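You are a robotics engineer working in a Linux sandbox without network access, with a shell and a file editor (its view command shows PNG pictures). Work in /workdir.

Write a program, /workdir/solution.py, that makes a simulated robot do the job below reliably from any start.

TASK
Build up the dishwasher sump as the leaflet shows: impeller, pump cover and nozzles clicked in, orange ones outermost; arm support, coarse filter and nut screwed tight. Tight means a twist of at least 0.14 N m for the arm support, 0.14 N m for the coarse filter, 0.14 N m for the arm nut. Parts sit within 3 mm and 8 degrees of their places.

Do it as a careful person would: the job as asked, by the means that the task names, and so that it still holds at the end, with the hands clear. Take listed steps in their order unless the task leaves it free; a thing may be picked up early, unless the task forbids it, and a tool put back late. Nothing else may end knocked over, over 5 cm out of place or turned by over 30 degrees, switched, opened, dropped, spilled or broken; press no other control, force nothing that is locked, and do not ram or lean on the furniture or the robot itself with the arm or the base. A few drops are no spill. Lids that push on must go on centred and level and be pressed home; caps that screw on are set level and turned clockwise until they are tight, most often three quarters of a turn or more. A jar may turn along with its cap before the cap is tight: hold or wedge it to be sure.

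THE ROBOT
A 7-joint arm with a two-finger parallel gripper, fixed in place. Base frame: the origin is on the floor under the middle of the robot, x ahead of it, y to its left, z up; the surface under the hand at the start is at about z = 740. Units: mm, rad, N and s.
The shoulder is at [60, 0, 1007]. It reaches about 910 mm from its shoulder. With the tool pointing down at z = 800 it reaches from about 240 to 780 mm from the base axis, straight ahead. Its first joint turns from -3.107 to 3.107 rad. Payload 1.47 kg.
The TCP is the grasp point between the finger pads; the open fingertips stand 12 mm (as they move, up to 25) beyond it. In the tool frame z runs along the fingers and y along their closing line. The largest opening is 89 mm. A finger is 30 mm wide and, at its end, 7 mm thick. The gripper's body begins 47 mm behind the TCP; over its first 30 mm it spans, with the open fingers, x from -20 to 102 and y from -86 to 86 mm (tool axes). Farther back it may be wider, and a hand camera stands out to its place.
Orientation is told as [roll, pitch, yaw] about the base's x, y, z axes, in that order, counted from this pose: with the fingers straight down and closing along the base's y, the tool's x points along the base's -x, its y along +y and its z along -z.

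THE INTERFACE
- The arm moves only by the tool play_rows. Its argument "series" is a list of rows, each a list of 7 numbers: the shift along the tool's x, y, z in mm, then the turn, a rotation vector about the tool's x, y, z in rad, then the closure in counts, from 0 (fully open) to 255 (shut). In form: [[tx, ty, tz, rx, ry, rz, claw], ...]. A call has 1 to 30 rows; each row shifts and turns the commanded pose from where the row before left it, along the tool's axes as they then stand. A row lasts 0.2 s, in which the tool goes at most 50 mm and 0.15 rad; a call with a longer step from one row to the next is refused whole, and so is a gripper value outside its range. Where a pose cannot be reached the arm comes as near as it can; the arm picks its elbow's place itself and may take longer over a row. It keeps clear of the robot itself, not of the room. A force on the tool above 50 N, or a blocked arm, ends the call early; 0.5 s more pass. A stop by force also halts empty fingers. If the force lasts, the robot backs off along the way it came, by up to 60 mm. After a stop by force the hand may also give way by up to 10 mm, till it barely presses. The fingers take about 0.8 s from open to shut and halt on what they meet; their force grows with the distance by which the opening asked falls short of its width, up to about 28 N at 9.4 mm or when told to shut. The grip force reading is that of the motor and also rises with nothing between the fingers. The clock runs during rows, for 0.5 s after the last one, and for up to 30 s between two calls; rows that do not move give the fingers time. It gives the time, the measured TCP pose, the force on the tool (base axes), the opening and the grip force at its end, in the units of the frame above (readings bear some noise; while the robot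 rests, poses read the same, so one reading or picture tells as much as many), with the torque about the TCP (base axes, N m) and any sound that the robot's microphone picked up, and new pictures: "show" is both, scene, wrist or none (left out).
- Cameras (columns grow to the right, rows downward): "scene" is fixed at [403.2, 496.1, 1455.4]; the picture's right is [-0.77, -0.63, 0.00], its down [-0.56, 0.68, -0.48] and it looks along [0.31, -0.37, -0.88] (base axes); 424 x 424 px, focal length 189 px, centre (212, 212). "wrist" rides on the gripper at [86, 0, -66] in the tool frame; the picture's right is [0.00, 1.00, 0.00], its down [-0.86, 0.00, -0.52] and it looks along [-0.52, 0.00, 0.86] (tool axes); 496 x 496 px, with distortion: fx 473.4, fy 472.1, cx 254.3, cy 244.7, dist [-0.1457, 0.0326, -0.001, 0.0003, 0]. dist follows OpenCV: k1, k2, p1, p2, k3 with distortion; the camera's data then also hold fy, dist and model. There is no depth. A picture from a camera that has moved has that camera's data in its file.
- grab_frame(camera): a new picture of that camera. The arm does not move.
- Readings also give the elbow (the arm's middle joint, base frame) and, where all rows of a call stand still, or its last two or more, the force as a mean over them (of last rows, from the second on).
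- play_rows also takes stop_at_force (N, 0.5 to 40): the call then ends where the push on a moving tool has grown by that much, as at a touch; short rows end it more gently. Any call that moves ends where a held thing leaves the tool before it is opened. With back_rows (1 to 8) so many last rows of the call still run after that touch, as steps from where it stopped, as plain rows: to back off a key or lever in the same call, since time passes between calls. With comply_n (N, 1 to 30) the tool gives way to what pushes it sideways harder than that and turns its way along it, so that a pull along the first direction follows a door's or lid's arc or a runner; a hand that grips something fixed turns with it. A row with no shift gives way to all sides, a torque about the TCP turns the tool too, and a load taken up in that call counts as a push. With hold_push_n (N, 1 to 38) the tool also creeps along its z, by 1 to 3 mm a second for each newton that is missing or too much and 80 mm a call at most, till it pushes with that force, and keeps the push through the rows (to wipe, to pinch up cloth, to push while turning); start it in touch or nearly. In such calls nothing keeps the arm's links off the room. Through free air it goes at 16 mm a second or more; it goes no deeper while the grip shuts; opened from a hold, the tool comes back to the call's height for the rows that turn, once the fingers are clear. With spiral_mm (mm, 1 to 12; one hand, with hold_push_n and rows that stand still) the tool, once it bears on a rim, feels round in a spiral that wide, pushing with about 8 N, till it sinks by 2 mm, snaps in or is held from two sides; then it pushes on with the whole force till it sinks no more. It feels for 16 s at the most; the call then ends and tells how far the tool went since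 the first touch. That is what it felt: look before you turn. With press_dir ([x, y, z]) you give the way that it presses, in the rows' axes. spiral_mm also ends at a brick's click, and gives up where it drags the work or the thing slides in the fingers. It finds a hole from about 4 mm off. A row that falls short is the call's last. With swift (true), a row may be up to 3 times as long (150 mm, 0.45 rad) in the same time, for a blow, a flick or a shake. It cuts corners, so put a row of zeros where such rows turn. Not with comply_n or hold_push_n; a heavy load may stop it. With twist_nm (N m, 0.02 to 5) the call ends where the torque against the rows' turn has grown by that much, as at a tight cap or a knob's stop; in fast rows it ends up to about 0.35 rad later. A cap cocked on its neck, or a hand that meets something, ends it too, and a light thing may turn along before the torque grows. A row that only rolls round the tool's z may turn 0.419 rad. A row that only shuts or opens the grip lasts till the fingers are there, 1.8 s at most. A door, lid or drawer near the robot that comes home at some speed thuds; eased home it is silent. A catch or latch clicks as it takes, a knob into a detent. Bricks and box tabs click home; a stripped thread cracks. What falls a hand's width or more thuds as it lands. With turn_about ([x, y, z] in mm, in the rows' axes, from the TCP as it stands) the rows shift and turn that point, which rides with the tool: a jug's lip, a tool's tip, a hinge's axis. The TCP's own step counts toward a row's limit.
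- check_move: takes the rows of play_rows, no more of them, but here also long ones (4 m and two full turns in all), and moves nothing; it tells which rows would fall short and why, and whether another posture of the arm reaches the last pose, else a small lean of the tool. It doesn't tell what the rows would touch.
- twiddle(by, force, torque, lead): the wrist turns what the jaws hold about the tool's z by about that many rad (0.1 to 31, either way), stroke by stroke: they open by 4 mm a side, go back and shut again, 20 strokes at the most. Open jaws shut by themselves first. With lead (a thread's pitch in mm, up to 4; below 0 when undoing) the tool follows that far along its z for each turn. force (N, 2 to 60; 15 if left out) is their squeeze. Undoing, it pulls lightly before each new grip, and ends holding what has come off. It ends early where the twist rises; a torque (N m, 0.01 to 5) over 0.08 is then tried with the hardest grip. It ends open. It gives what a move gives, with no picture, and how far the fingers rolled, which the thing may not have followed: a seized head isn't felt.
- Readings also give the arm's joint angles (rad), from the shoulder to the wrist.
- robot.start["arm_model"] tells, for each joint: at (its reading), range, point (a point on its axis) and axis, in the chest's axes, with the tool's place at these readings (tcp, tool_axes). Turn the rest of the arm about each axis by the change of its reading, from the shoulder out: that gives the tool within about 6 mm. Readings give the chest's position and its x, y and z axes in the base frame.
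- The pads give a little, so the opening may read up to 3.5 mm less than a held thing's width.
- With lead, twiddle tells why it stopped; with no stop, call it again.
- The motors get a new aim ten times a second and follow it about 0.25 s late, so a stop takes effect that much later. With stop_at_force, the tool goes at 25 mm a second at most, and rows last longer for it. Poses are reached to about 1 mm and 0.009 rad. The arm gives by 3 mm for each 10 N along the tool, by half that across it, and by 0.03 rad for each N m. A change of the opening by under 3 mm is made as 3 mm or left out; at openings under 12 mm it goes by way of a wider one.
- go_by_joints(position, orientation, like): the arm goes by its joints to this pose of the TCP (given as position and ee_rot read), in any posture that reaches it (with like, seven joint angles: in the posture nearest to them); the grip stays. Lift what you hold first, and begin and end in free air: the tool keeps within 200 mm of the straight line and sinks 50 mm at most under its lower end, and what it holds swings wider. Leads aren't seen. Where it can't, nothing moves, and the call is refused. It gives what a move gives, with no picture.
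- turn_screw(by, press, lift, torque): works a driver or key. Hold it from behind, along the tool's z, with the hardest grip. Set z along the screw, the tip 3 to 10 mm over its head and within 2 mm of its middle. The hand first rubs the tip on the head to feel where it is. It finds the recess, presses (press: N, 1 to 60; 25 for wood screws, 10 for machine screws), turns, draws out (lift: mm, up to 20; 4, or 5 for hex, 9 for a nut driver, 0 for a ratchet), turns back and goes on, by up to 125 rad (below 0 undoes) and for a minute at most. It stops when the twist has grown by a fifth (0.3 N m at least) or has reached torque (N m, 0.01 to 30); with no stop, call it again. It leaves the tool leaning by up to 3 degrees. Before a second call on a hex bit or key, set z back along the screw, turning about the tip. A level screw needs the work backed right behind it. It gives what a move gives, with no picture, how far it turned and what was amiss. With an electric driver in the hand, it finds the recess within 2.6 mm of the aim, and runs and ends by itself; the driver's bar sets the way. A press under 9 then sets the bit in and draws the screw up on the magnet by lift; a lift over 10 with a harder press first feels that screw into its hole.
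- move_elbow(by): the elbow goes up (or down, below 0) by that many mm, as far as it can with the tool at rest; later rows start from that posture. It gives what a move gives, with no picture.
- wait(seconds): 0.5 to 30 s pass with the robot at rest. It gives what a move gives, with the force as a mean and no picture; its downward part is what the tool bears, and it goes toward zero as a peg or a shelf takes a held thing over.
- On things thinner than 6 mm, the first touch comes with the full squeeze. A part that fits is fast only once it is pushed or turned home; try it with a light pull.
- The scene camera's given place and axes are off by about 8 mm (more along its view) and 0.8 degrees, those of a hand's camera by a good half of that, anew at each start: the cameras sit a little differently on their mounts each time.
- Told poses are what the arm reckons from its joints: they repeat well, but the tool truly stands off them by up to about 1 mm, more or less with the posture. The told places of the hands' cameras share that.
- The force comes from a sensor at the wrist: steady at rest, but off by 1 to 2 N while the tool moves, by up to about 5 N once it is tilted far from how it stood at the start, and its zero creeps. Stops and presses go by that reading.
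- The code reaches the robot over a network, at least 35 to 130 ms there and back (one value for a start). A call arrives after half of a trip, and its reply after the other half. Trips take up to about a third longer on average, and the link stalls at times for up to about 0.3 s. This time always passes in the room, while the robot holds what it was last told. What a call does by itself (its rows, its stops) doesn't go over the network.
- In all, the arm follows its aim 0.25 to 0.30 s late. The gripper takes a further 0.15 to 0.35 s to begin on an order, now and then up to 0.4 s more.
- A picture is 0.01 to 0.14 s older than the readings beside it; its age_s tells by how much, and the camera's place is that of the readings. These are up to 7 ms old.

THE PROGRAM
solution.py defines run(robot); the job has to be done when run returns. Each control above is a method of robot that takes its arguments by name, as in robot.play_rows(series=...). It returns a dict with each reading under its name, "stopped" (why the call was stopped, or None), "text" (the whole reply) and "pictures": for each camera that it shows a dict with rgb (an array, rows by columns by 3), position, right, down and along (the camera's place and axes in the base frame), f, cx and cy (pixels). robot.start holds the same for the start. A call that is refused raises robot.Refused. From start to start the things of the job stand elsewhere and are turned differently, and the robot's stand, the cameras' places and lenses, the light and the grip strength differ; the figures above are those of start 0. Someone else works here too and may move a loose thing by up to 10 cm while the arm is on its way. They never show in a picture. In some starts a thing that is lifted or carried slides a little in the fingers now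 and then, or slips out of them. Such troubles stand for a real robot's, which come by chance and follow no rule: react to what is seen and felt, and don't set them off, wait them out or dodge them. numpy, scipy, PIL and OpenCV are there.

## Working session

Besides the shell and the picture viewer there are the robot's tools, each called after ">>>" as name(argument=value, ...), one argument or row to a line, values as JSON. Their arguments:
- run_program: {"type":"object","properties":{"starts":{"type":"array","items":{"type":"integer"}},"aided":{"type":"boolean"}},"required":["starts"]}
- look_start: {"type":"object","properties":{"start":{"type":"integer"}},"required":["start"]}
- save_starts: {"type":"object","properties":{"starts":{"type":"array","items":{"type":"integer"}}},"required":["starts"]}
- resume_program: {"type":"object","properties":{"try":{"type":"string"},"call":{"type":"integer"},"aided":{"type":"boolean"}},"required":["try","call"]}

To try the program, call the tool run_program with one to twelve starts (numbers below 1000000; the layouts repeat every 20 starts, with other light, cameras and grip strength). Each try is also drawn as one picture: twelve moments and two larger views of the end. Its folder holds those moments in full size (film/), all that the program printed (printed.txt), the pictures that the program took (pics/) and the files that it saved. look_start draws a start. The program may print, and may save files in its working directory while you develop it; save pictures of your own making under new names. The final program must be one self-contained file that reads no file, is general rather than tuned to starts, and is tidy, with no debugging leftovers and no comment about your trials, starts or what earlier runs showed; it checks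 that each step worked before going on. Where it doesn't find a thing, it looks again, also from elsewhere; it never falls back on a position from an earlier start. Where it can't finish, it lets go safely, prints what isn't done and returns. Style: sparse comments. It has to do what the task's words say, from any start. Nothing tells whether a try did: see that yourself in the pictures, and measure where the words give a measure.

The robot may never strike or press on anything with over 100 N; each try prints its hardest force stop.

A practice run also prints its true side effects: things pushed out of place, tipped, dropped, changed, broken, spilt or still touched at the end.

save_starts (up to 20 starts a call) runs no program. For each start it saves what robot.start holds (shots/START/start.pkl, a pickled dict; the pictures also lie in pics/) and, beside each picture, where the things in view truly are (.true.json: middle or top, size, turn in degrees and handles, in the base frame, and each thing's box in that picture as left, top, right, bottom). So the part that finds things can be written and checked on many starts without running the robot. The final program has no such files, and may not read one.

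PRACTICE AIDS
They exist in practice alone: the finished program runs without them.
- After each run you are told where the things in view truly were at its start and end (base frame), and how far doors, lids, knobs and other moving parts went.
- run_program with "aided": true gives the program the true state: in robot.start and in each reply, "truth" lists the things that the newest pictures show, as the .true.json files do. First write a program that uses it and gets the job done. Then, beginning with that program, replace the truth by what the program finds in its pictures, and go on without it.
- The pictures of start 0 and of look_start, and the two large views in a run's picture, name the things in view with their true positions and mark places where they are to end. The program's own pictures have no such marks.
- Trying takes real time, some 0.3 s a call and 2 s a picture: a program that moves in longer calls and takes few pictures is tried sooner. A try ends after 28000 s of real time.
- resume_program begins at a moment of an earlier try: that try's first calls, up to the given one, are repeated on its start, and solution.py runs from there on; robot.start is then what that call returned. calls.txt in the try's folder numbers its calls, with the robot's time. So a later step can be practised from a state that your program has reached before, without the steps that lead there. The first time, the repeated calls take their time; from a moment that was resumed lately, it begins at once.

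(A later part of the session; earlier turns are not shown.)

```bash
cd /workdir/dev && cat src/a_base.py src/b_shapes.py src/c_arm.py
```

```text
"""Builds up the dishwasher sump in the order of its leaflet.

Parts are found by colour and measured by fitting their edges in wrist pictures.
Lengths are in mm, angles in rad.
"""
import contextlib
import functools
import itertools
from typing import NamedTuple

import cv2
import numpy as np
from scipy.ndimage import distance_transform_edt, maximum_filter
from scipy.spatial import cKDTree
from scipy.spatial.transform import Rotation

TABLE = 740.0
X, Y, Z = np.eye(3)
DOWN = np.diag([-1.0, 1.0, -1.0])
norm = np.linalg.norm


class Trouble(Exception):
    """A step did not work out."""


class Refusal(Trouble):
    """The robot refused a call."""


def turn(vector):
    return cv2.Rodrigues(np.asarray(vector, float))[0]


def rotvec(R):
    return cv2.Rodrigues(np.ascontiguousarray(R))[0].ravel()


def wrap(angle, period=2 * np.pi):
    return (angle + period / 2) % period - period / 2


def ramp(value, start, end):
    return np.clip((value - start) / (end - start), 0, 1)


def flat(angle):
    return np.array([np.cos(angle), np.sin(angle), 0.0])


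def bearing(vector):
    return np.arctan2(vector[1], vector[0])


def between(a, b):
    return np.arctan2(norm(np.cross(a, b)), a @ b)


def swing(a, b):
    """The least rotation that takes direction a to direction b."""
    axis = np.cross(a, b)
    return turn(axis / norm(axis) * between(a, b)) if norm(axis) > 1e-9 else np.eye(3)


def hand(heading, lean=0.0):
    """Tool axes with the camera on the side of heading and the fingers leaning that way."""
    return turn(Z * (heading - np.pi)) @ turn(Y * lean) @ DOWN


class Pose:
    def __init__(self, p=(0, 0, 0), R=np.eye(3)):
        self.p, self.R = np.array(p, float), R

    def __matmul__(self, other):
        return Pose(self.out(other.p), self.R @ other.R)

    def __add__(self, shift):
        return Pose(self.p + shift, self.R)

    def inverse(self):
        return Pose(-self.p @ self.R, self.R.T)

    def out(self, points):
        return points @ self.R.T + self.p

    def into(self, points):
        return (points - self.p) @ self.R

    def turned(self, R, pivot):
        return Pose(R @ (self.p - pivot) + pivot, R @ self.R)

    def back(self, distance):
        return self + -distance * self.R[:, 2]

    @property
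    def axis(self):
        return self.R[:, 2]

    @property
    def yaw(self):
        return bearing(self.R[:, 0])


def gap(points, others):
    return cKDTree(others).query(points)[0].min()
class Sweep:
    """An (r, z) outline swept round a rectangular core; a solid of revolution if there is none."""
    CELL = 0.2

    def __init__(self, outline, at=(0, 0), core=(0, 0), taper=0.0):
        self.outline = np.array(outline, float)
        self.at, self.core, self.taper = np.array(at, float), np.array(core, float), taper
        self.corner = np.array([0, self.outline[:, 1].min() - 2])
        cells = (self.outline - self.corner) / self.CELL
        mask = np.zeros(cells.max(0).astype(int)[::-1] + 12, np.uint8)
        cv2.fillPoly(mask, [np.round(cells * 16).astype(np.int32)], 1, shift=4)
        self.depth = self.CELL * (cv2.distanceTransform(mask, cv2.DIST_L2, 3)
                                  - cv2.distanceTransform(1 - mask, cv2.DIST_L2, 3))

    def inside(self, points):
        """How deep the points lie in the solid."""
        x, y = np.abs(points[..., 0] - self.at[0]), np.abs(points[..., 1] - self.at[1])
        r = np.hypot(np.maximum(x - self.core[0], 0), np.maximum(y - self.core[1] + self.taper * x, 0))
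        rows, columns = self.depth.shape
        return self.depth[np.clip((points[..., 2] - self.corner[1]) / self.CELL + 0.5, 0, rows - 1).astype(int),
                          np.minimum(r / self.CELL + 0.5, columns - 1).astype(int)]

    def loop(self, r, z, step):
        """Points and tangents once round the core."""
        a, b = self.core
        arc = np.linspace(0, np.pi / 2, 16)
        quarter = np.vstack([[a + r, 0], np.c_[a + r * np.cos(arc), b - self.taper * a + r * np.sin(arc)], [0, b + r]])
        length = np.r_[0, np.cumsum(norm(np.diff(quarter, axis=0), axis=1) + 1e-6)]
        count = max(2, int(length[-1] / step))
        s = (np.arange(count) + 0.5) / count * length[-1]
        here, ahead = (np.c_[np.interp(s + d, length, quarter[:, 0]), np.interp(s + d, length, quarter[:, 1])]
                       for d in (-0.02, 0.02))
        way = (ahead - here) / (norm(ahead - here, axis=1)[:, None] + 1e-9)
        return np.vstack([np.c_[here * sign + self.at, np.full(count, z), way * sign, np.zeros(count)]
                          for sign in itertools.product((1, -1), repeat=2)])

    def sides(self):
        return [(a, b) for a, b in zip(self.outline, np.roll(self.outline, -1, 0)) if a[0] or b[0]]

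    def edges(self, step):
        return np.vstack([self.loop(r, z, min(step, r / 2 + self.core.max())) for r, z in self.outline if r > 0])

    def limbs(self, eye, step):
        """The lines along which round walls turn away from the eye."""
        lines = [np.zeros((0, 6))]
        sight = eye[:2] - self.at
        for (r, z0), (r1, z1) in self.sides():
            if r == r1 and z1 > z0 + 2 and r < norm(sight) and not self.core.any():
                z = np.linspace(z0 + 0.5, z1 - 0.5, int((z1 - z0) / step) + 2)
                for sign in (1, -1):
                    foot = self.at + r * flat(bearing(sight) + sign * np.arccos(r / norm(sight)))[:2]
                    lines.append(np.c_[np.tile(foot, (len(z), 1)), z, np.tile(Z, (len(z), 1))])
        return np.vstack(lines)

    def skin(self, step, caps=True):
        rings = [self.loop(r, z, step)[:, :3] for a, b in self.sides() if caps or a[0] == b[0]
                 for r, z in np.linspace(a, b, int(norm(b - a) / step) + 1, endpoint=False)]
        if self.core.any():
            x, y = np.meshgrid(*(np.linspace(-c, c, int(2 * c / step) + 2) for c in self.core))
            top = np.c_[x.ravel() + self.at[0], y.ravel() + self.at[1], np.full(x.size, self.outline[-1, 1])]
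            rings.append(top[np.abs(y.ravel()) <= self.core[1] - self.taper * np.abs(x.ravel())])
        return np.vstack(rings)


def block(r, z0, z1, **where):
    return Sweep([(0, z0), (r, z0), (r, z1), (0, z1)], **where)


class Shape:
    """A main solid, less its holes, with fittings. Its origin is the middle of its underside.

    tilts: how its axis can stand when it rests, the usual ways first. period: after what turn it looks the same.
    """

    def __init__(self, colour, main, holes=(), fittings=(), tilts=(0,), period=0.0):
        self.colour, self.main, self.holes, self.fittings = colour, main, holes, fittings
        self.tilts, self.period = np.radians(tilts), period
        size = 2 * (main.core.max() + main.outline[:, 0].max())
        self.step = np.clip(size / 40, 0.8, 3.0)
        self.skin = self.gather(lambda sweep: sweep.skin(np.clip(size / 25, 2.0, 4.5), sweep not in holes))
        self.lines = self.gather(lambda sweep: sweep.edges(self.step))
        self.low, self.high = self.skin.min(0) - 0.5, self.skin.max(0) + 0.5
        self.height = self.skin[:, 2].max()
        self.middle = Z * self.height / 2
        self.radius = norm(self.skin - self.middle, axis=1).max()
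        self.small = self.radius < 17.5

    def gather(self, sample):
        points = sample(self.main)
        for hole in self.holes:
            points = points[hole.inside(points) < -0.3]
        return np.vstack([points] + [sample(sweep) for sweep in (*self.holes, *self.fittings)])

    def solid(self, points):
        full = self.main.inside(points) > 0.45
        for hole in self.holes:
            full[full] = hole.inside(points[full]) < -0.3
        for fitting in self.fittings:
            full |= fitting.inside(points) > 0.45
        return full

    def edges(self, eye):
        return np.vstack([self.lines] + [sweep.limbs(eye, self.step) for sweep in (self.main, *self.fittings)])

    def resting(self, spot, yaw=0.0, tilt=0.0, level=TABLE):
        """Its pose when it rests on a level surface with its middle over the spot."""
        R = turn(Z * yaw) @ turn(Y * tilt)
        return Pose([*(spot[:2] - (R @ self.middle)[:2]), level - (self.skin @ R[2]).min()], R)

    def all_rests(self, spot, level):
        return [self.resting(spot, yaw, tilt, level) for tilt in self.tilts
                for yaw in np.arange(0, 6.2 if tilt % np.pi else 0.1, np.pi / 4)]


NECK, WELL, PUMP, DRAIN = (65, 0), (-70, 0), (0, -50), (0, 52)
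JETS = (50, 95, 140)
NOZZLE = [(0, 0), (3.5, 0), (4.7, 1.6), (4.7, 7.2), (8.4, 7.2), (8.4, 16.2), (5.9, 19.3), (1.8, 19.3), (0, 19.3)]
SHAPES = {
    'sump': Shape(
        'grey', Sweep([(0, 38), (30.2, 38), (30.2, 73), (26.1, 73), (26.1, 66), (19.2, 66), (19.2, 42), (0, 42)],
                      core=(109.8, 59.8)),
        holes=[block(40.75, 4.4, 42, at=WELL), block(23.8, 36.2, 42, at=PUMP), block(9.85, 34.2, 42, at=DRAIN),
               block(33.8, 36.2, 42, at=NECK)],
        fittings=[Sweep([(33.8, 36.2), (36.6, 36.2), (36.6, 50), (33.8, 50)], at=NECK),
                  Sweep([(40.75, 0), (44, 0), (44, 40), (40.75, 40)], at=WELL),
                  Sweep([(0, 4.4), (19, 4.4), (19, 15), (16, 18), (0, 18)], at=WELL),
                  block(4, 36.2, 49, at=NECK), block(2.5, 36.2, 47, at=PUMP)], period=2 * np.pi),
    'diverter disc': Shape(
        'green', Sweep([(4.4, 0), (32.5, 0), (32.5, 4), (9, 4), (9, 15), (8, 16), (4.4, 16)]),
        holes=[block(6.9, 0, 4, at=21 * flat(a)[:2]) for a in (0, 2 * np.pi / 3)], period=2 * np.pi),
    'check valve': Shape(
        'red', Sweep([(0, 0), (8.2, 0), (9.3, 1.5), (9.3, 7.4), (5.7, 7.4), (5.7, 22.4), (4.3, 23.9), (0, 23.9)]),
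        tilts=(0, 101)),
    'impeller': Shape(
        'white', Sweep([(2.8, 0), (19.7, 0), (19.7, 2.4), (7, 2.4), (7, 16.8), (6, 17.7), (2.8, 17.7)])),
    'pump cover': Shape('dark', Sweep([(0, 0), (23.4, 0), (23.4, 23.1), (21.9, 24.6), (0, 24.6)])),
    'arm support': Shape(
        'dark', Sweep([(0, 13.4), (38.8, 13.4), (38.8, 1), (39.9, 0), (42, 0), (42, 16.5), (40.5, 18), (15, 18),
                       (15, 62.8), (10, 62.8), (10, 101), (8.3, 102.7), (4, 102.7), (4, 112), (2.9, 113.3), (0, 113.3)]),
        tilts=(0, 110.8)),
    'filter screen': Shape(
        'grey', block(25, 0, 3, core=(110, 60)),
        holes=[block(16.3, 0, 3, at=NECK), block(40.75, 0, 3, at=WELL)],
        fittings=[Sweep([(40.75, 0), (45, 0), (45, 14), (40.75, 14)], at=WELL), block(1, 3, 17, core=(4, 25))],
        period=2 * np.pi),
    'fine filter': Shape(
        'grey', Sweep([(36, 0), (39, 0), (39, 76), (40, 76), (40, 86), (36, 86)]), tilts=(0, 90)),
    'coarse filter': Shape(
        'blue', Sweep([(0, 82.8), (21.5, 82.8), (21.5, 0), (24, 0), (24, 82.8), (40.8, 82.8), (40.8, 85.7), (0, 85.7)]),
        fittings=[block(1, 85.7, 101.2, core=(21, 4.4))], tilts=(0, 78), period=np.pi),
    'bearing ring': Shape('white', Sweep([(10.5, 0), (18, 0), (18, 10), (11.5, 10), (10.5, 9)])),
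    'spray arm': Shape(
        'grey', block(6, 0, 16, core=(150, 18), taper=0.074),
        holes=[block(10.4, 0, 16)] + [block(5.15, 8.5, 16, at=(side * r, 0)) for r in JETS for side in (1, -1)],
        fittings=[Sweep([(10.4, 16), (19, 16), (19, 20), (10.4, 20)])], period=np.pi),
    'blue nozzle': Shape('blue', Sweep(NOZZLE), tilts=(0, 90, 57, 130, 180)),
    'orange nozzle': Shape('orange', Sweep(NOZZLE), tilts=(0, 90, 57, 130, 180)),
    'thrust washer': Shape('dark', Sweep([(10.7, 0), (16, 0), (16, 7.2), (11.6, 7.2), (10.7, 6.4)])),
    'arm nut': Shape(
        'blue', Sweep([(0, 12), (4.3, 12), (4.3, 0), (14.9, 0), (14.9, 12.8), (12.8, 15.9), (0, 15.9)]), tilts=(0, 90, 180)),
    'nozzle holder': Shape('tan', block(1, 0, 10, core=(64, 41.5)), period=np.pi),
    'leaflet': Shape('grey', block(1, 0, 8, core=(147.5, 209)), tilts=(60,)),
}


class Body:
    """A thing in the room; it moves along with its carrier, if it has one, and may be screwed fast to it."""

    def __init__(self, name, pose):
        self.name, self.shape = name, SHAPES[name]
        self.carrier, self.local, self.fast = None, pose, False

    @property
    def pose(self):
        return self.carrier.pose @ self.local if self.carrier else self.local

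    @pose.setter
    def pose(self, pose):
        self.local = self.carrier.pose.inverse() @ pose if self.carrier else pose

    @property
    def middle(self):
        return self.pose.out(self.shape.middle)

    def ride(self, carrier):
        pose, self.carrier = self.pose, carrier
        self.pose = pose

    def skin(self):
        return self.pose.out(self.shape.skin)
OPEN = 88.8
CAMERA = Pose([86.5, 0, -65.7], np.array([[0, 1, 0], [-0.856, 0, -0.517], [-0.517, 0, 0.856]]).T)


def fingertip(width):
    """How far the fingertips stand beyond the TCP."""
    return np.sqrt(55 ** 2 - (width / 2 - 9) ** 2) - 30


def hand_boxes(width):
    """Boxes (least corner, greatest corner) round the hand's half with y > 0: three of a finger, then the body."""
    half, tip = width / 2, fingertip(width)
    return np.array([[[-15, half, tip - 38], [15, half + 7, tip]],
                     [[-11, half + 4, tip - 40], [11, half + 13, tip - 16]],
                     [[-15, half + 2, tip - 56], [15, half + 20, tip - 37]],
                     [[-17, min(half + 2, 16), -100], [17, half + 41, tip - 50]],
                     [[-20, -1, -77], [20, 50, -47]],
                     [[-40, -1, -170], [40, 52, -77]],
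                     [[0, -1, -105], [112, 45, -47]]])


class Chain:
    """The arm's kinematics, used to choose postures with the elbow up."""
    WRIST = 247

    def __init__(self, start):
        model = start['arm_model']
        chest = Pose(start['chest position'], np.array(start['chest axes'], float).T)
        self.zero, self.limits = np.array(model['at']), np.array(model['range']) + [0.08, -0.08]
        self.points = chest.out(np.array(model['point'], float))
        axes = np.array(model['axis']) @ chest.R.T
        self.axes = axes / norm(axes, axis=1)[:, None]
        self.tool = chest @ Pose(model['tcp'], Rotation.from_matrix(np.array(model['tool_axes']).T).as_matrix())
        self.base = self.points[0] * [1, 1, 0]

    def forward(self, q):
        """The tool's pose, and each joint's axis and place."""
        R, shift, axes, points = np.eye(3), np.zeros(3), np.empty((7, 3)), np.empty((7, 3))
        for i in range(7):
            axes[i], points[i] = R @ self.axes[i], R @ self.points[i] + shift
            R = R @ turn(self.axes[i] * (q[i] - self.zero[i]))
            shift = points[i] - R @ self.points[i]
        return Pose(shift, R) @ self.tool, axes, points

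    def solve(self, pose, near=None):
        """Joint angles for the pose, or None."""
        wrist = pose.back(self.WRIST).p - self.points[1]
        if not 150 < norm(wrist) < 735:
            return None
        if near is None:
            far = ramp(norm(wrist[:2]), 250, 700)
            near = [bearing(wrist), 1.3 * far - 0.6, 0, 2.6 - 1.5 * far, 0, 1.1, -self.polar(pose)[5]]
        q = np.array(near, float)
        for i in range(45):
            tool, axes, points = self.forward(q)
            error = np.r_[(pose.p - tool.p) / 300, rotvec(pose.R @ tool.R.T)]
            J = np.r_[np.cross(axes, tool.p - points).T / 300, axes.T]
            inverse = J.T @ np.linalg.inv(J @ J.T + 1e-3 * np.eye(6))
            pull = -q * [0, 0, 0.5, 0, 0.08, 0, 0] * (i < 25)
            step = inverse @ error + pull - inverse @ (J @ pull)
            q += step * min(1, 0.4 / (np.abs(step).max() + 1e-9))
            if np.abs(step).max() < 2e-3:
                break
        within = np.all((q > self.limits[:, 0]) & (q < self.limits[:, 1])) and 0.45 < q[3] < 3.04
        clear_of_pole = q[0] > -0.15 or q[1] > -0.68
        return q if within and clear_of_pole and norm(error) < 3e-3 else None

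    def polar(self, pose):
        """The pose as seen from the base: reach, bearing, height, lean (two numbers) and roll."""
        way = pose.p - self.base
        R = turn(-Z * bearing(way)) @ pose.R
        lean = swing(-Z, R[:, 2])
        return np.r_[norm(way[:2]), bearing(way), way[2], rotvec(lean)[:2], bearing(lean.T @ R[:, 0])]

    def placed(self, polar):
        reach, angle, height, *lean, roll = polar
        return Pose(self.base + reach * flat(angle) + Z * height, turn(Z * angle) @ turn([*lean, 0]) @ hand(roll))

    def arc(self, start, end):
        """Poses, half a row apart, that lead round the base from one polar pose to the other."""
        poses = [self.placed(polar) for polar in np.linspace(start, end, 9)]
        steps = [before.inverse() @ after for before, after in zip(poses, poses[1:])]
        rows = int(8 * max(max(norm(step.p) / 46, norm(rotvec(step.R)) / 0.14) for step in steps)) + 1
        return [self.placed(polar) for polar in np.linspace(start, end, 2 * rows + 1)[1:]]


class Arm:
    """Moves the robot and keeps track of the measured and the commanded pose."""

    def __init__(self, robot):
        self.robot, self.chain, self.heard = robot, Chain(robot.start), ''
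        self.read(robot.start)
        self.aim, self.claw = self.pose, 0

    def read(self, reply):
        self.pose = Pose(reply['position'], Rotation.from_euler('xyz', reply['ee_rot']).as_matrix() @ DOWN)
        self.q, self.width = np.array(reply['joint angles']), reply['width']
        self.twist, self.heard = reply['ft_torque'][2], self.heard + str(reply.get('heard', ''))
        self.force = np.array(reply.get('mean force', reply['force']))  #dev
        trace(self, reply)  #dev
        return reply

    def call(self, control, **arguments):
        note_call(control, arguments)  #dev
        try:
            return self.read(getattr(self.robot, control)(**arguments))
        except self.robot.Refused as refusal:
            raise Refusal(f'the robot refused a move ({refusal})') from None

    def play(self, steps, rest=0, show='none', **options):
        """Plays steps (shift and turn in tool axes), then so many rows at rest."""
        rows = [[*map(float, step), self.claw] for step in [*steps, *np.zeros((rest, 6))]]
        for first in range(0, len(rows), 30):
            reply = self.call('play_rows', series=rows[first:first + 30], **options,
                              show=show if first + 30 >= len(rows) else 'none')
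            for row in rows[first:first + 30]:
                self.aim = self.aim @ Pose(row[:3], turn(row[3:6]))
            strayed = norm(self.aim.p - self.pose.p) > 4 or norm(rotvec(self.aim.R.T @ self.pose.R)) > 0.04
            if reply['stopped'] or strayed or 'hold_push_n' in options:
                self.aim = self.pose
                break
        return reply

    def settle(self):
        """At rest in free air the tool stands at its commanded pose, which a push may have shifted."""
        if norm(self.aim.p - self.pose.p) > 1.6 or norm(rotvec(self.aim.R.T @ self.pose.R)) > 0.015:
            self.aim = self.pose

    def follow(self, poses, rest=2, **options):
        steps = [before.inverse() @ after for before, after in zip([self.aim, *poses], poses)]
        return self.play([np.r_[step.p, rotvec(step.R)] for step in steps], rest, **options)

    def move(self, goal, step=30.0, rest=2, **options):
        """Goes in a straight line."""
        shift, spin = goal.p - self.aim.p, rotvec(goal.R @ self.aim.R.T)
        shares = np.linspace(0, 1, int(max(norm(shift) / step, norm(spin) / 0.12)) + 2)[1:]
        return self.follow([Pose(self.aim.p + s * shift, turn(s * spin) @ self.aim.R) for s in shares], rest, **options)

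    def jump(self, goal, q):
        R = goal.R @ DOWN
        angles = [np.arctan2(R[2, 1], R[2, 2]), -np.arcsin(np.clip(R[2, 0], -1, 1)), bearing(R[:, 0])]
        reply = self.call('go_by_joints', position=goal.p.tolist(), orientation=[*map(float, angles)], like=q.tolist())
        self.aim = goal if norm(goal.p - self.pose.p) < 3 else self.pose
        return reply

    def grip(self, width):
        self.claw = int(np.clip(round((OPEN - width) / 0.35), 0, 255)) if width > 0 else 255
        return self.play([], 1)
```

```bash
cd /workdir/dev && cat src/d_vision.py src/e_find.py
```

```text
def slide(direction, spread):
    return np.r_[direction * spread, 0, 0, 0]


def spin(axis, spread):
    return np.r_[0, 0, 0, axis * spread]


def through_box(start, rays, low, high):
    """Where rays enter and leave a box."""
    rays = np.where(np.abs(rays) < 1e-9, 1e-9, rays)
    a, b = (low - start) / rays, (high - start) / rays
    return np.minimum(a, b).max(-1), np.maximum(a, b).min(-1)


class View:
    """A wrist picture, with the hand as it stood."""

    def __init__(self, picture, tool, width, eye):
        self.rgb, self.tool, self.width, self.eye = picture['rgb'], tool, width, eye
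        self.picture, self.truth = picture, TRUTH.get('now')  #dev
        axes = np.array([picture['right'], picture['down'], picture['along']]).T
        self.told = Pose(picture['position'], Rotation.from_matrix(axes).as_matrix())
        self.focal = np.array([picture['f'], picture.get('fy', picture['f'])])
        self.centre = np.array([picture['cx'], picture['cy']])
        self.dist = np.array(picture.get('dist', np.zeros(5)), float)
        self.size = np.array(self.rgb.shape[1::-1])
        root = np.sqrt(cv2.GaussianBlur(self.rgb.astype(np.float32), (0, 0), 0.6) + 4)
        light = root.mean(2)
        self.tones = np.dstack([light, root[..., 0] - root[..., 2], 1.5 * (root[..., 1] - light)])
        self.fields = {}

    @property
    def camera(self):
        return self.told @ self.eye.mount

    def project(self, points, camera=None):
        local = (camera or self.camera).into(points)
        depth = np.maximum(local[..., 2], 1.0)
        x, y = local[..., 0] / depth, local[..., 1] / depth
        k1, k2, p1, p2, k3 = self.dist
        r2 = np.minimum(x * x + y * y, 1.0)
        gain = 1 + r2 * (k1 + r2 * (k2 + r2 * k3)) + 2 * p1 * y + 2 * p2 * x
        return np.stack([x * gain + p2 * r2, y * gain + p1 * r2], -1) * self.focal + self.centre

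    def rays(self, pixels):
        ideal = cv2.undistortPoints(((pixels - self.centre) / self.focal).reshape(-1, 1, 2), np.eye(3), self.dist)
        return np.c_[ideal[:, 0], np.ones(len(ideal))] @ self.camera.R.T

    def ground(self, pixels, level):
        rays, eye = self.rays(pixels), self.camera.p
        return eye + rays * ((level - eye[2]) / np.minimum(rays[:, 2:], -0.05))

    def shows(self, points, margin=4):
        """Which points are in the picture and not behind a finger."""
        pixels = self.project(points)
        shown = np.all((pixels > margin) & (pixels < self.size - 1 - margin), axis=1)
        start, end = self.tool.into(points), self.tool.into(self.camera.p)
        mirror = np.where(start[:, 1:2] < 0, [1, -1, 1], 1)
        for low, high in hand_boxes(self.width)[:4]:
            enter, leave = through_box(start * mirror, (end - start) * mirror, low - 0.7, high + 0.7)
            shown &= (enter > leave) | (leave < 0)
        return shown

    def field(self, blur):
        """Edge directions as doubled angles, and edge strength, blurred."""
        if blur not in self.fields:
            dx, dy = (cv2.Sobel(self.tones, cv2.CV_32F, i, 1 - i, scale=1 / 8) for i in (1, 0))
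            along, across = (dx * dx - dy * dy).sum(2), 2 * (dx * dy).sum(2)
            strength = np.hypot(along, across)
            field = np.dstack([along, across, strength]) / (strength + 0.04)[..., None]
            self.fields[blur] = cv2.GaussianBlur(field, (0, 0), blur)
        return self.fields[blur]

    def agreement(self, pixels, normals, blur):
        """How much edge runs across the normals at these pixels, and how much there is in all."""
        field = cv2.remap(self.field(blur), pixels.astype(np.float32), None, cv2.INTER_LINEAR)
        nx, ny = normals.T
        return field[..., 0] * (nx * nx - ny * ny) + field[..., 1] * 2 * nx * ny, field[..., 2]

    def nearest_edges(self, pixels, normals, spread):
        """The offset along each normal to the likeliest edge, and its strength."""
        reach = np.ceil(2 * spread) + 1.5
        t = np.arange(-reach, reach + 0.01, 0.5)
        grid = pixels[:, None] + normals[:, None] * t[:, None]
        side = normals[:, None, ::-1] * [1, -1]
        profile = sum(cv2.remap(self.tones, (grid + k * side).astype(np.float32), None, cv2.INTER_LINEAR,
                                borderMode=cv2.BORDER_REPLICATE) for k in (-1, 0, 1)) / 3
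        slope = norm(profile[:, 2:] - profile[:, :-2], axis=2)
        before, peak, after, t = slope[:, :-2], slope[:, 1:-1], slope[:, 2:], t[2:-2]
        offset = t + 0.25 * (before - after) / np.minimum(before - 2 * peak + after, -1e-6)
        merit = ((peak >= before) & (peak > after)) * np.sqrt(peak) * np.exp(-0.5 * (t / spread) ** 2)
        best = np.arange(len(pixels)), merit.argmax(1)
        found = merit[best] > 0
        return offset[best] * found, peak[best] * found


class Eye:
    """Measures bodies by their edges."""
    MARCH = np.linspace(0, 1, 44) ** 1.5

    def __init__(self):
        self.mount, self.calibrated = Pose(), False
        self.bodies = []

    def unhidden(self, points, view, blockers):
        shown = view.shows(points)
        eye = view.camera.p
        for shape, pose in blockers:
            index = np.flatnonzero(shown)
            start = pose.into(points[index])
            rays = pose.into(eye) - start
            rays /= norm(rays, axis=1)[:, None]
            enter, leave = through_box(start, rays, shape.low, shape.high)
            enter = np.maximum(enter, 0.8)
            met = enter < leave
            if met.any():
                t = enter[met, None] + (leave - enter)[met, None] * self.MARCH
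                shown[index[met]] = ~shape.solid(start[met, None] + rays[met, None] * t[..., None]).any(1)
        return shown

    def outline(self, body, pose, view, most=700):
        """The edges that the view should show of the body and of what is fast on it, in the body's frame."""
        eye = pose.into(view.camera.p)
        edges = body.shape.edges(eye)
        for other in self.bodies:
            if other.carrier is body and other.fast:
                more = other.shape.edges(other.local.into(eye))
                edges = np.r_[edges, np.c_[other.local.out(more[:, :3]), more[:, 3:] @ other.local.R.T]]
        edges = edges[view.shows(pose.out(edges[:, :3]))]
        edges = edges[np.random.default_rng(0).permutation(len(edges))[:2 * most]]
        blockers = [(body.shape, pose)] + [(other.shape, pose @ other.local if other.carrier is body else other.pose)
                                           for other in self.bodies if other is not body]
        return edges[self.unhidden(pose.out(edges[:, :3]), view, blockers)][:most]

    @staticmethod
    def image(edges, pose, view):
        points = pose.out(edges[:, :3])
        pixels = view.project(points)
        way = view.project(points + 0.3 * edges[:, 3:] @ pose.R.T) - pixels
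        return points, pixels, way[:, ::-1] * [1, -1] / (norm(way, axis=1)[:, None] + 1e-9)

    @staticmethod
    def moved(body, pose, move):
        return pose.turned(turn(move[3:]), pose.out(body.shape.middle)) + move[:3]

    def search(self, body, pose, view, moves, keep=3):
        """The best poses on a grid that spans the moves, both ways; coarse grids are searched again more finely."""
        edges = self.outline(body, pose, view, 160)
        if len(edges) < 12:
            return [pose]
        pixels = view.project(pose.out(edges[:, :3]))
        spans = np.array([10 * norm(view.project(self.moved(body, pose, 0.1 * move).out(edges[:, :3])) - pixels,
                                    axis=1).mean() for move in moves])
        blur = next((b for b in (1, 1.5, 2, 3, 4) if np.prod(2 * spans // (1.6 * b) + 1) < 2000 * keep), 6)
        ticks = [np.linspace(-1, 1, 2 * int(span / (1.6 * blur) + 0.5) + 1) * (span > 0.8 * blur) for span in spans]
        grid = np.array(list(itertools.product(*ticks))) @ moves
        scores = np.zeros(len(grid))
        turns, group = np.unique(grid[:, 3:], axis=0, return_inverse=True)
        for i, vector in enumerate(turns):
            members = np.flatnonzero(group.ravel() == i)
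            points, _, normals = self.image(edges, self.moved(body, pose, np.r_[0, 0, 0, vector]), view)
            for chunk in np.array_split(members, len(members) // 2000 + 1):
                scores[chunk] = view.agreement(view.project(points + grid[chunk, None, :3]), normals, blur)[0].sum(1)
        scores = scores.reshape([len(t) for t in ticks])
        peaks = np.flatnonzero(scores == maximum_filter(scores, 3))
        peaks = peaks[np.argsort(-scores.ravel()[peaks])][:keep]
        poses = [self.moved(body, pose, grid[i]) for i in peaks if i == peaks[0] or scores.flat[i] > 0.7 * scores.max()]
        if blur > 1.5 and keep > 1:
            finer = moves * np.minimum(2.6 * blur / spans, 1)[:, None]
            poses = [self.search(body, near, view, finer, 1)[0] for near in poses]
        return poses

    def refine(self, body, pose, views, moves, spread, calibrate=False):
        """Fits the pose along the moves, and the camera's mount if asked; gives the pose and the share of edges met."""
        count, unknown = len(moves), len(moves) + 6 * calibrate
        nudges = np.diag([5, 5, 5, 0.01, 0.01, 0.01])
        total, outlines, met = np.zeros(unknown), None, []
        for i, sigma in enumerate(np.r_[np.geomspace(spread, 1, 3 + int(spread)), 1, 0.8]):
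            if outlines is None or i % 3 == 2:
                outlines = [self.outline(body, pose, view) for view in views]
            H, g, met = 4 * np.eye(unknown), -4 * total, []
            for view, edges in zip(views, outlines):
                if len(edges) < 12:
                    continue
                points, pixels, normals = self.image(edges, pose, view)
                offset, strength = view.nearest_edges(pixels, normals, sigma)
                shifted = [view.project(self.moved(body, pose, 0.01 * move).out(edges[:, :3])) for move in moves]
                shifted += [view.project(points, view.camera @ Pose(0.01 * n[:3], turn(0.01 * n[3:])))
                            for n in nudges[:6 * calibrate]]
                J = 100 * ((np.array(shifted) - pixels) * normals).sum(2)
                weight = np.minimum(strength / 0.3, 1) ** 2 / (1 + (2 * offset / sigma) ** 2)
                H += J * weight @ J.T
                g += J @ (weight * offset)
                along, everything = view.agreement(pixels[None], normals, 2)
                met.append(ramp(strength, 0.09, 0.24) * np.exp(-0.5 * (offset / 0.8) ** 2)
                           * ramp(along[0] / (everything[0] + 0.01), 0.0, 0.4))
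            step = np.linalg.solve(H, g)
            total += step
            pose = self.moved(body, pose, step[:count] @ moves)
            if calibrate:
                nudge = step[count:] @ nudges
                self.mount = self.mount @ Pose(nudge[:3], turn(nudge[3:]))
        return pose, np.concatenate(met).mean() if met else 0.0

    def fit(self, body, views, moves, pose=None, fine=()):
        """The pose within the moves that suits the views best, and the share of edges met there."""
        starts = self.search(body, pose or body.pose, views[0], np.array(moves))
        fits = [self.refine(body, start, views, np.array([*moves, *fine]), 2.5) for start in starts]
        return max(fits, key=lambda fit: fit[1])
def chroma(view):
    """Warmth, greenness and lightness of each pixel, as logarithms."""
    red, green, blue = np.log(cv2.GaussianBlur(view.rgb.astype(np.float32), (0, 0), 1.0) + 6).transpose(2, 0, 1)
    return np.dstack([red - blue, green - (red + blue) / 2, (red + green + blue) / 3])


def table_tint(views):
    """The wood's colour: that of the warmer pixels."""
    tints = np.vstack([chroma(view)[::4, ::4].reshape(-1, 3) for view in views])
    split = tints[:, 0].mean()
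    for _ in range(8):
        warm = tints[:, 0] > split
        split = (np.median(tints[warm, 0]) + np.median(tints[~warm, 0])) / 2
    return np.median(tints[warm], axis=0)


def colours(view, wood):
    """How far each pixel is of each colour, from 0 to 1."""
    warm, green, light = (chroma(view) - wood).astype(np.float32).transpose(2, 0, 1)
    layers = {'blue': ramp(-warm, 0.56, 0.72), 'green': ramp(green, 0.1, 0.18),
              'red': ramp(-green, 0.16, 0.25) * ramp(warm, 0.1, 0.3)}
    layers['orange'] = ramp(warm, 0.26, 0.42) * (1 - layers['red'])
    plain = 1 - np.max(list(layers.values()), axis=0)
    grey = ramp(-warm, 0.14, 0.28) * plain
    bare = plain - grey
    grey *= cv2.erode(plain, np.ones((5, 5)))
    light -= cv2.blur(light * bare, (71, 71)) / (cv2.blur(bare, (71, 71)) + 0.01)
    white = grey * ramp(light, 0.0, 0.25)
    layers.update(grey=grey, white=white, dark=np.maximum(grey - white, bare * ramp(light, -0.5, -0.9)),
                  wood=bare, tan=bare * ramp(warm, -0.1, 0.25))
    return layers


def loose_moves(shape, pose, reach, angle):
    """The ways in which a resting thing may be off."""
    turns = shape.period or pose.axis[2] < 0.99
    return [slide(X, reach), slide(Y, reach)] + [spin(Z, angle)] * bool(turns)


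class Chart:
    """The table from above, put together from views; it finds things by their colour and outline."""
    CELL = 2.0

    def __init__(self, views, wood, level, table=None):
        self.views, self.level = views, level
        self.painted = [colours(view, wood) for view in views]
        frames = [view.ground(np.array([[0, 0], [0, 1], [1, 0], [1, 1.0]]) * view.size, level)[:, :2] for view in views]
        frames = [np.clip(frame, view.camera.p[:2] - 450, view.camera.p[:2] + 450) for frame, view in zip(frames, views)]
        self.corner = np.min(frames, axis=(0, 1))
        size = self.cell(np.max(frames, axis=(0, 1))) + 1
        self.layers = {name: np.zeros(size, np.float32) for name in self.painted[0]}
        weights = np.full(size, 1e-30, np.float32)
        for view, frame, painted in zip(views, frames, self.painted):
            patch = tuple(map(slice, self.cell(frame.min(0)), self.cell(frame.max(0))))
            spots = np.mgrid[patch].transpose(1, 2, 0) * self.CELL + self.corner
            points = np.dstack([spots, np.full(spots.shape[:2], level + 10)])
            weight = view.shows(points.reshape(-1, 3)).reshape(spots.shape[:2])
            weight = weight * np.exp(-norm(spots - view.camera.p[:2], axis=2) / 25)
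            pixels = view.project(points).astype(np.float32)
            weights[patch] += weight
            for name, layer in painted.items():
                self.layers[name][patch] += weight * cv2.remap(layer, pixels, None, cv2.INTER_LINEAR)
        self.seen = weights > 1e-25
        nearest = tuple(distance_transform_edt(~self.seen, return_distances=False, return_indices=True))
        self.layers = {name: (layer / weights)[nearest] for name, layer in self.layers.items()}
        self.layers['wood'] *= self.seen
        self.table = self.table_corners() if table is None else table

    def table_corners(self):
        bare = cv2.morphologyEx(np.uint8(self.layers['wood'] > 0.8), cv2.MORPH_OPEN, np.ones((7, 7)))
        labels = cv2.connectedComponents(cv2.dilate(bare, np.ones((31, 31))))[1] * bare
        cells = np.argwhere(labels == np.bincount(labels[labels > 0]).argmax())
        return cv2.boxPoints(cv2.minAreaRect(np.float32(cells))) * self.CELL + self.corner

    def inset(self, point):
        """How far the point is inside the table's edge."""
        return cv2.pointPolygonTest(np.float32(self.table), (float(point[0]), float(point[1])), True)

    def fill(self, mask, points, value):
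        return cv2.fillConvexPoly(mask, cv2.convexHull(self.cell(points)[:, ::-1].astype(np.int32)), value)

    def cell(self, points):
        return np.round((points[..., :2] - self.corner) / self.CELL).astype(int)

    def stencil(self, shape, pose):
        """Weights that set the shape's lower part, as seen from above, against its surroundings."""
        half = int(1.3 * shape.radius / self.CELL) + 8
        points = pose.out(shape.skin)
        height = np.minimum(points[:, 2:] - self.level, 110)
        cells = np.round(points[:, :2] * (1 + (height - 10) / 450) / self.CELL).astype(int) + half
        whole, inner = np.zeros((2, 2 * half + 1, 2 * half + 1), np.uint8)
        whole[tuple(cells.T)] = inner[tuple(cells[height[:, 0] < 110].T)] = 1
        whole, inner = (cv2.fillConvexPoly(mask, cv2.convexHull(cv2.findNonZero(mask)), 1) if shape.main.core.any()
                        else cv2.morphologyEx(mask, cv2.MORPH_CLOSE, np.ones((3, 3))) for mask in (whole, inner))
        outer = cv2.dilate(inner, cv2.getStructuringElement(cv2.MORPH_ELLIPSE, (11, 11))) > whole
        return np.float32(inner / inner.sum() - outer / outer.sum())

    def seeds(self, shape, tilts, taken, count):
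        """Resting poses at which the shape's colour stands out in its form."""
        free = np.ones(self.layers['wood'].shape, np.uint8)
        for body in taken:
            self.fill(free, body.skin(), 0)
        layer, found = self.layers[shape.colour] * free, []
        free &= self.fill(np.zeros_like(free), self.table, 1) & self.seen
        for tilt in tilts:
            span = 2 * np.pi if tilt % np.pi else shape.period * (shape.radius > 70)
            yaws = np.arange(0, span or 0.1, np.pi / np.clip(shape.radius // 8, 4, 18))
            scores = [cv2.filter2D(layer, -1, self.stencil(shape, shape.resting(np.zeros(2), yaw, tilt, self.level)),
                                   borderType=cv2.BORDER_REPLICATE) * free for yaw in yaws]
            best = np.max(scores, axis=0)
            peaks = np.argwhere((best == maximum_filter(best, int(min(shape.radius, 80) / self.CELL))) & (best > 0.12))
            for i, j in sorted(peaks, key=lambda peak: -best[tuple(peak)])[:count]:
                spot = self.corner + self.CELL * np.array([i, j])
                yaw = yaws[np.argmax([score[i, j] for score in scores])]
                ways = (yaw, yaw + np.pi) if span > 4 else (yaw,)
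                found += [(best[i, j], shape.resting(spot, way, tilt, self.level)) for way in ways]
        return [pose for score, pose in found if score > 0.45 * max(seed[0] for seed in found)]

    def nearest_views(self, body):
        points = body.skin()[::7]
        merit = [view.shows(points).mean() - norm(view.camera.p - body.middle) / 1000 for view in self.views]
        order = np.argsort(merit)[::-1][:2]
        return [i for i in order if i == order[0] or self.views[i].shows(points).mean() > 0.3]

    def weigh(self, eye, body):
        """Fits the body to the views; tells how well its edges and its colour agree with them."""
        shape, chosen = body.shape, self.nearest_views(body)[:2 if eye.calibrated else 1]
        views = [self.views[i] for i in chosen]
        reach = min(5 + 0.2 * np.ptp(body.skin()[:, 2]) + 0.06 * shape.radius, 36)
        moves = loose_moves(shape, body.pose, reach, 25 / shape.radius)
        body.pose, share = eye.fit(body, views, moves, fine=[] if eye.calibrated else [slide(Z, 15)])
        if shape.period and shape.radius < 70:
            body.pose, share = eye.fit(body, views, [spin(body.pose.axis, shape.period / 2)], fine=moves[:2])
        points = body.skin()[::3]
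        shown = np.any([view.shows(points) for view in views], axis=0).mean()
        placed = np.mean([self.inset(point) > 0 for point in points[::len(points) // 40]])
        points = points[eye.unhidden(points, views[0], [(shape, body.pose)] + [(b.shape, b.pose) for b in eye.bodies])]
        if len(points) < 0.02 * len(shape.skin):
            return 0.0
        column, row = np.round(views[0].project(points)).astype(int).T
        colour = self.painted[chosen[0]][shape.colour][row, column].mean()
        return share * placed * np.sqrt(ramp(colour, 0.15, 1) * ramp(shown, 0, 0.7))

    def find(self, eye, names):
        """Adds those of the named things that the chart shows to the eye's bodies."""
        names, found, kinds = list(names), [], 2 if len(names) > 1 else None
        for large in ('sump', 'filter screen', 'spray arm', 'leaflet', 'coarse filter', 'arm support', 'fine filter', None):
            guesses = []
            for name in sorted(set(names) & {large} if large else set(names)):
                for pose in self.seeds(SHAPES[name], SHAPES[name].tilts[:kinds], eye.bodies, names.count(name) + 3):
                    body = Body(name, pose)
                    guesses.append((self.weigh(eye, body), body))
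            for merit, body in sorted(guesses, key=lambda guess: -guess[0]):
                clear = all(gap(body.skin()[::5] * [1, 1, 0], other.skin() * [1, 1, 0]) > 3 for other in eye.bodies
                            if other.name == body.name or norm(other.middle - body.middle) < 25)
                seen(body, merit, clear and body.name in names)  #dev
                if body.name in names and merit > 0.3 and clear:
                    names.remove(body.name)
                    found.append(body)
                    eye.bodies.append(body)
            names = [name for name in names if name != large]
        return found


class Scan:
    """Finds a part that has fallen on to the sump or beside it, at any height and tilt."""
    SHIFTS, TIPS = [slide(X, 7), slide(Y, 7), slide(Z, 6)], [spin(X, 0.2), spin(Y, 0.2)]

    def __init__(self, eye, wood, name):
        self.eye, self.wood, self.body = eye, wood, Body(name, Pose())
        self.blockers = [(body.shape, body.pose) for body in eye.bodies]
        self.rise = min(self.body.shape.height / 2, self.body.shape.high[0])

    def blobs(self, view, distance):
        """Where a patch of the part's size and colour stands out that no known body accounts for."""
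        shape = self.body.shape
        size = int(1.2 * shape.radius * view.focal[0] / distance) | 1
        painted = colours(view, self.wood)
        layer = painted[shape.colour]
        if shape.colour in ('white', 'dark'):
            light = cv2.medianBlur(view.rgb, 7).mean(2).astype(np.float32) + 6
            contrast = np.log(light / cv2.blur(light, (3 * size, 3 * size)))
            layer = painted['grey'] * ramp(contrast if shape.colour == 'white' else -contrast, 0.05, 0.45)
        known = np.zeros(layer.shape, np.uint8)
        for other in self.eye.bodies:
            if other.shape.colour == shape.colour:
                points = other.skin()
                known[tuple(view.project(points[self.eye.unhidden(points, view, self.blockers)]).astype(int).T[::-1])] = 1
        layer = layer * (1 - cv2.morphologyEx(known, cv2.MORPH_CLOSE, np.ones((11, 11))))
        return cv2.GaussianBlur(layer, (0, 0), size / 3) - 0.5 * cv2.GaussianBlur(layer, (0, 0), size)

    def spots(self, sump, views):
        """The likeliest places for the part's middle, over the sump's surfaces and the table round it."""
        shape = self.body.shape
        table = sump.pose.out(np.mgrid[-280:280:4, -220:220:4, 0:1].reshape(3, -1).T)
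        points = np.vstack([table] + [body.skin() for body in self.eye.bodies if body is sump or body.carrier])
        points += Z * self.rise
        votes, voters = np.zeros((2, len(points)))
        for view in views:
            shown = self.eye.unhidden(points, view, self.blockers)
            column, row = view.project(points[shown]).astype(int).T
            votes[shown] += self.blobs(view, norm(view.camera.p - sump.middle))[row, column]
            voters += shown
        score, spots = votes / (voters + 0.7), []
        while score.max() > 0.08 and len(spots) < 4:
            spots.append(points[score.argmax()])
            score[norm(points - spots[-1], axis=1) < 1.5 * shape.radius] = 0
        return spots

    def leaning(self, middle, R=np.eye(3)):
        """Poses about a middle: upright, and leaning every way."""
        shape = self.body.shape
        turns = [R] + [turn(flat(yaw) * 9 / shape.radius) @ R for yaw in np.arange(0, 6.2, np.pi / 5)]
        return [Pose(middle - R @ shape.middle, R) for R in turns]

    def polish(self, pose, views):
        """Fits all that is free about the pose; gives it and its merit."""
        shape, moves = self.body.shape, [*self.SHIFTS, spin(pose.R[:, 0], 0.3), spin(pose.R[:, 1], 0.3)]
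        if shape.period:
            pose, _ = self.eye.fit(self.body, views[:2], [spin(pose.axis, shape.period / 2)], pose, self.SHIFTS)
            moves.append(spin(pose.axis, 0.1))
        for spread in 4, 2:
            pose, share = self.eye.refine(self.body, pose, views, np.array(moves), spread)
        shown = sum(len(self.eye.outline(self.body, pose, view, 60)) for view in views)
        known = any(other.shape.colour == shape.colour and norm(other.middle - pose.out(shape.middle))
                    < min(shape.radius, other.shape.radius) for other in self.eye.bodies)
        return pose, share * ramp(shown, 30, 110) * (not known)

    def best(self, poses, views, moves, fine=()):
        """The best fit that starts from any of the poses."""
        views = sorted(views, key=lambda view: -len(self.eye.outline(self.body, poses[0], view)))[:4]
        rough = [self.eye.fit(self.body, views[:3], moves, pose, fine) for pose in poses]
        fits = [self.polish(pose, views) for pose, _ in sorted(rough, key=lambda fit: -fit[1])[:8]]
        scanned(self, fits, views, poses)  #dev
        return max(fits, key=lambda fit: fit[1])

    def over_seat(self, seat, travel, views):
        poses = self.leaning(seat.out(self.body.shape.middle) + Z * travel / 2, seat.R)
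        return self.best([*poses, seat], views, [slide(X, 9), slide(Y, 9), slide(Z, travel / 2 + 8)], self.TIPS)

    def at_spot(self, spot, views):
        shape = self.body.shape
        if len(shape.tilts) > 1:
            return self.best(shape.all_rests(spot, spot[2] - self.rise), views, [*self.SHIFTS[:2], spin(Z, 0.45)], [slide(Z, 2)])
        return self.best(self.leaning(spot), views, self.SHIFTS, self.TIPS)
```

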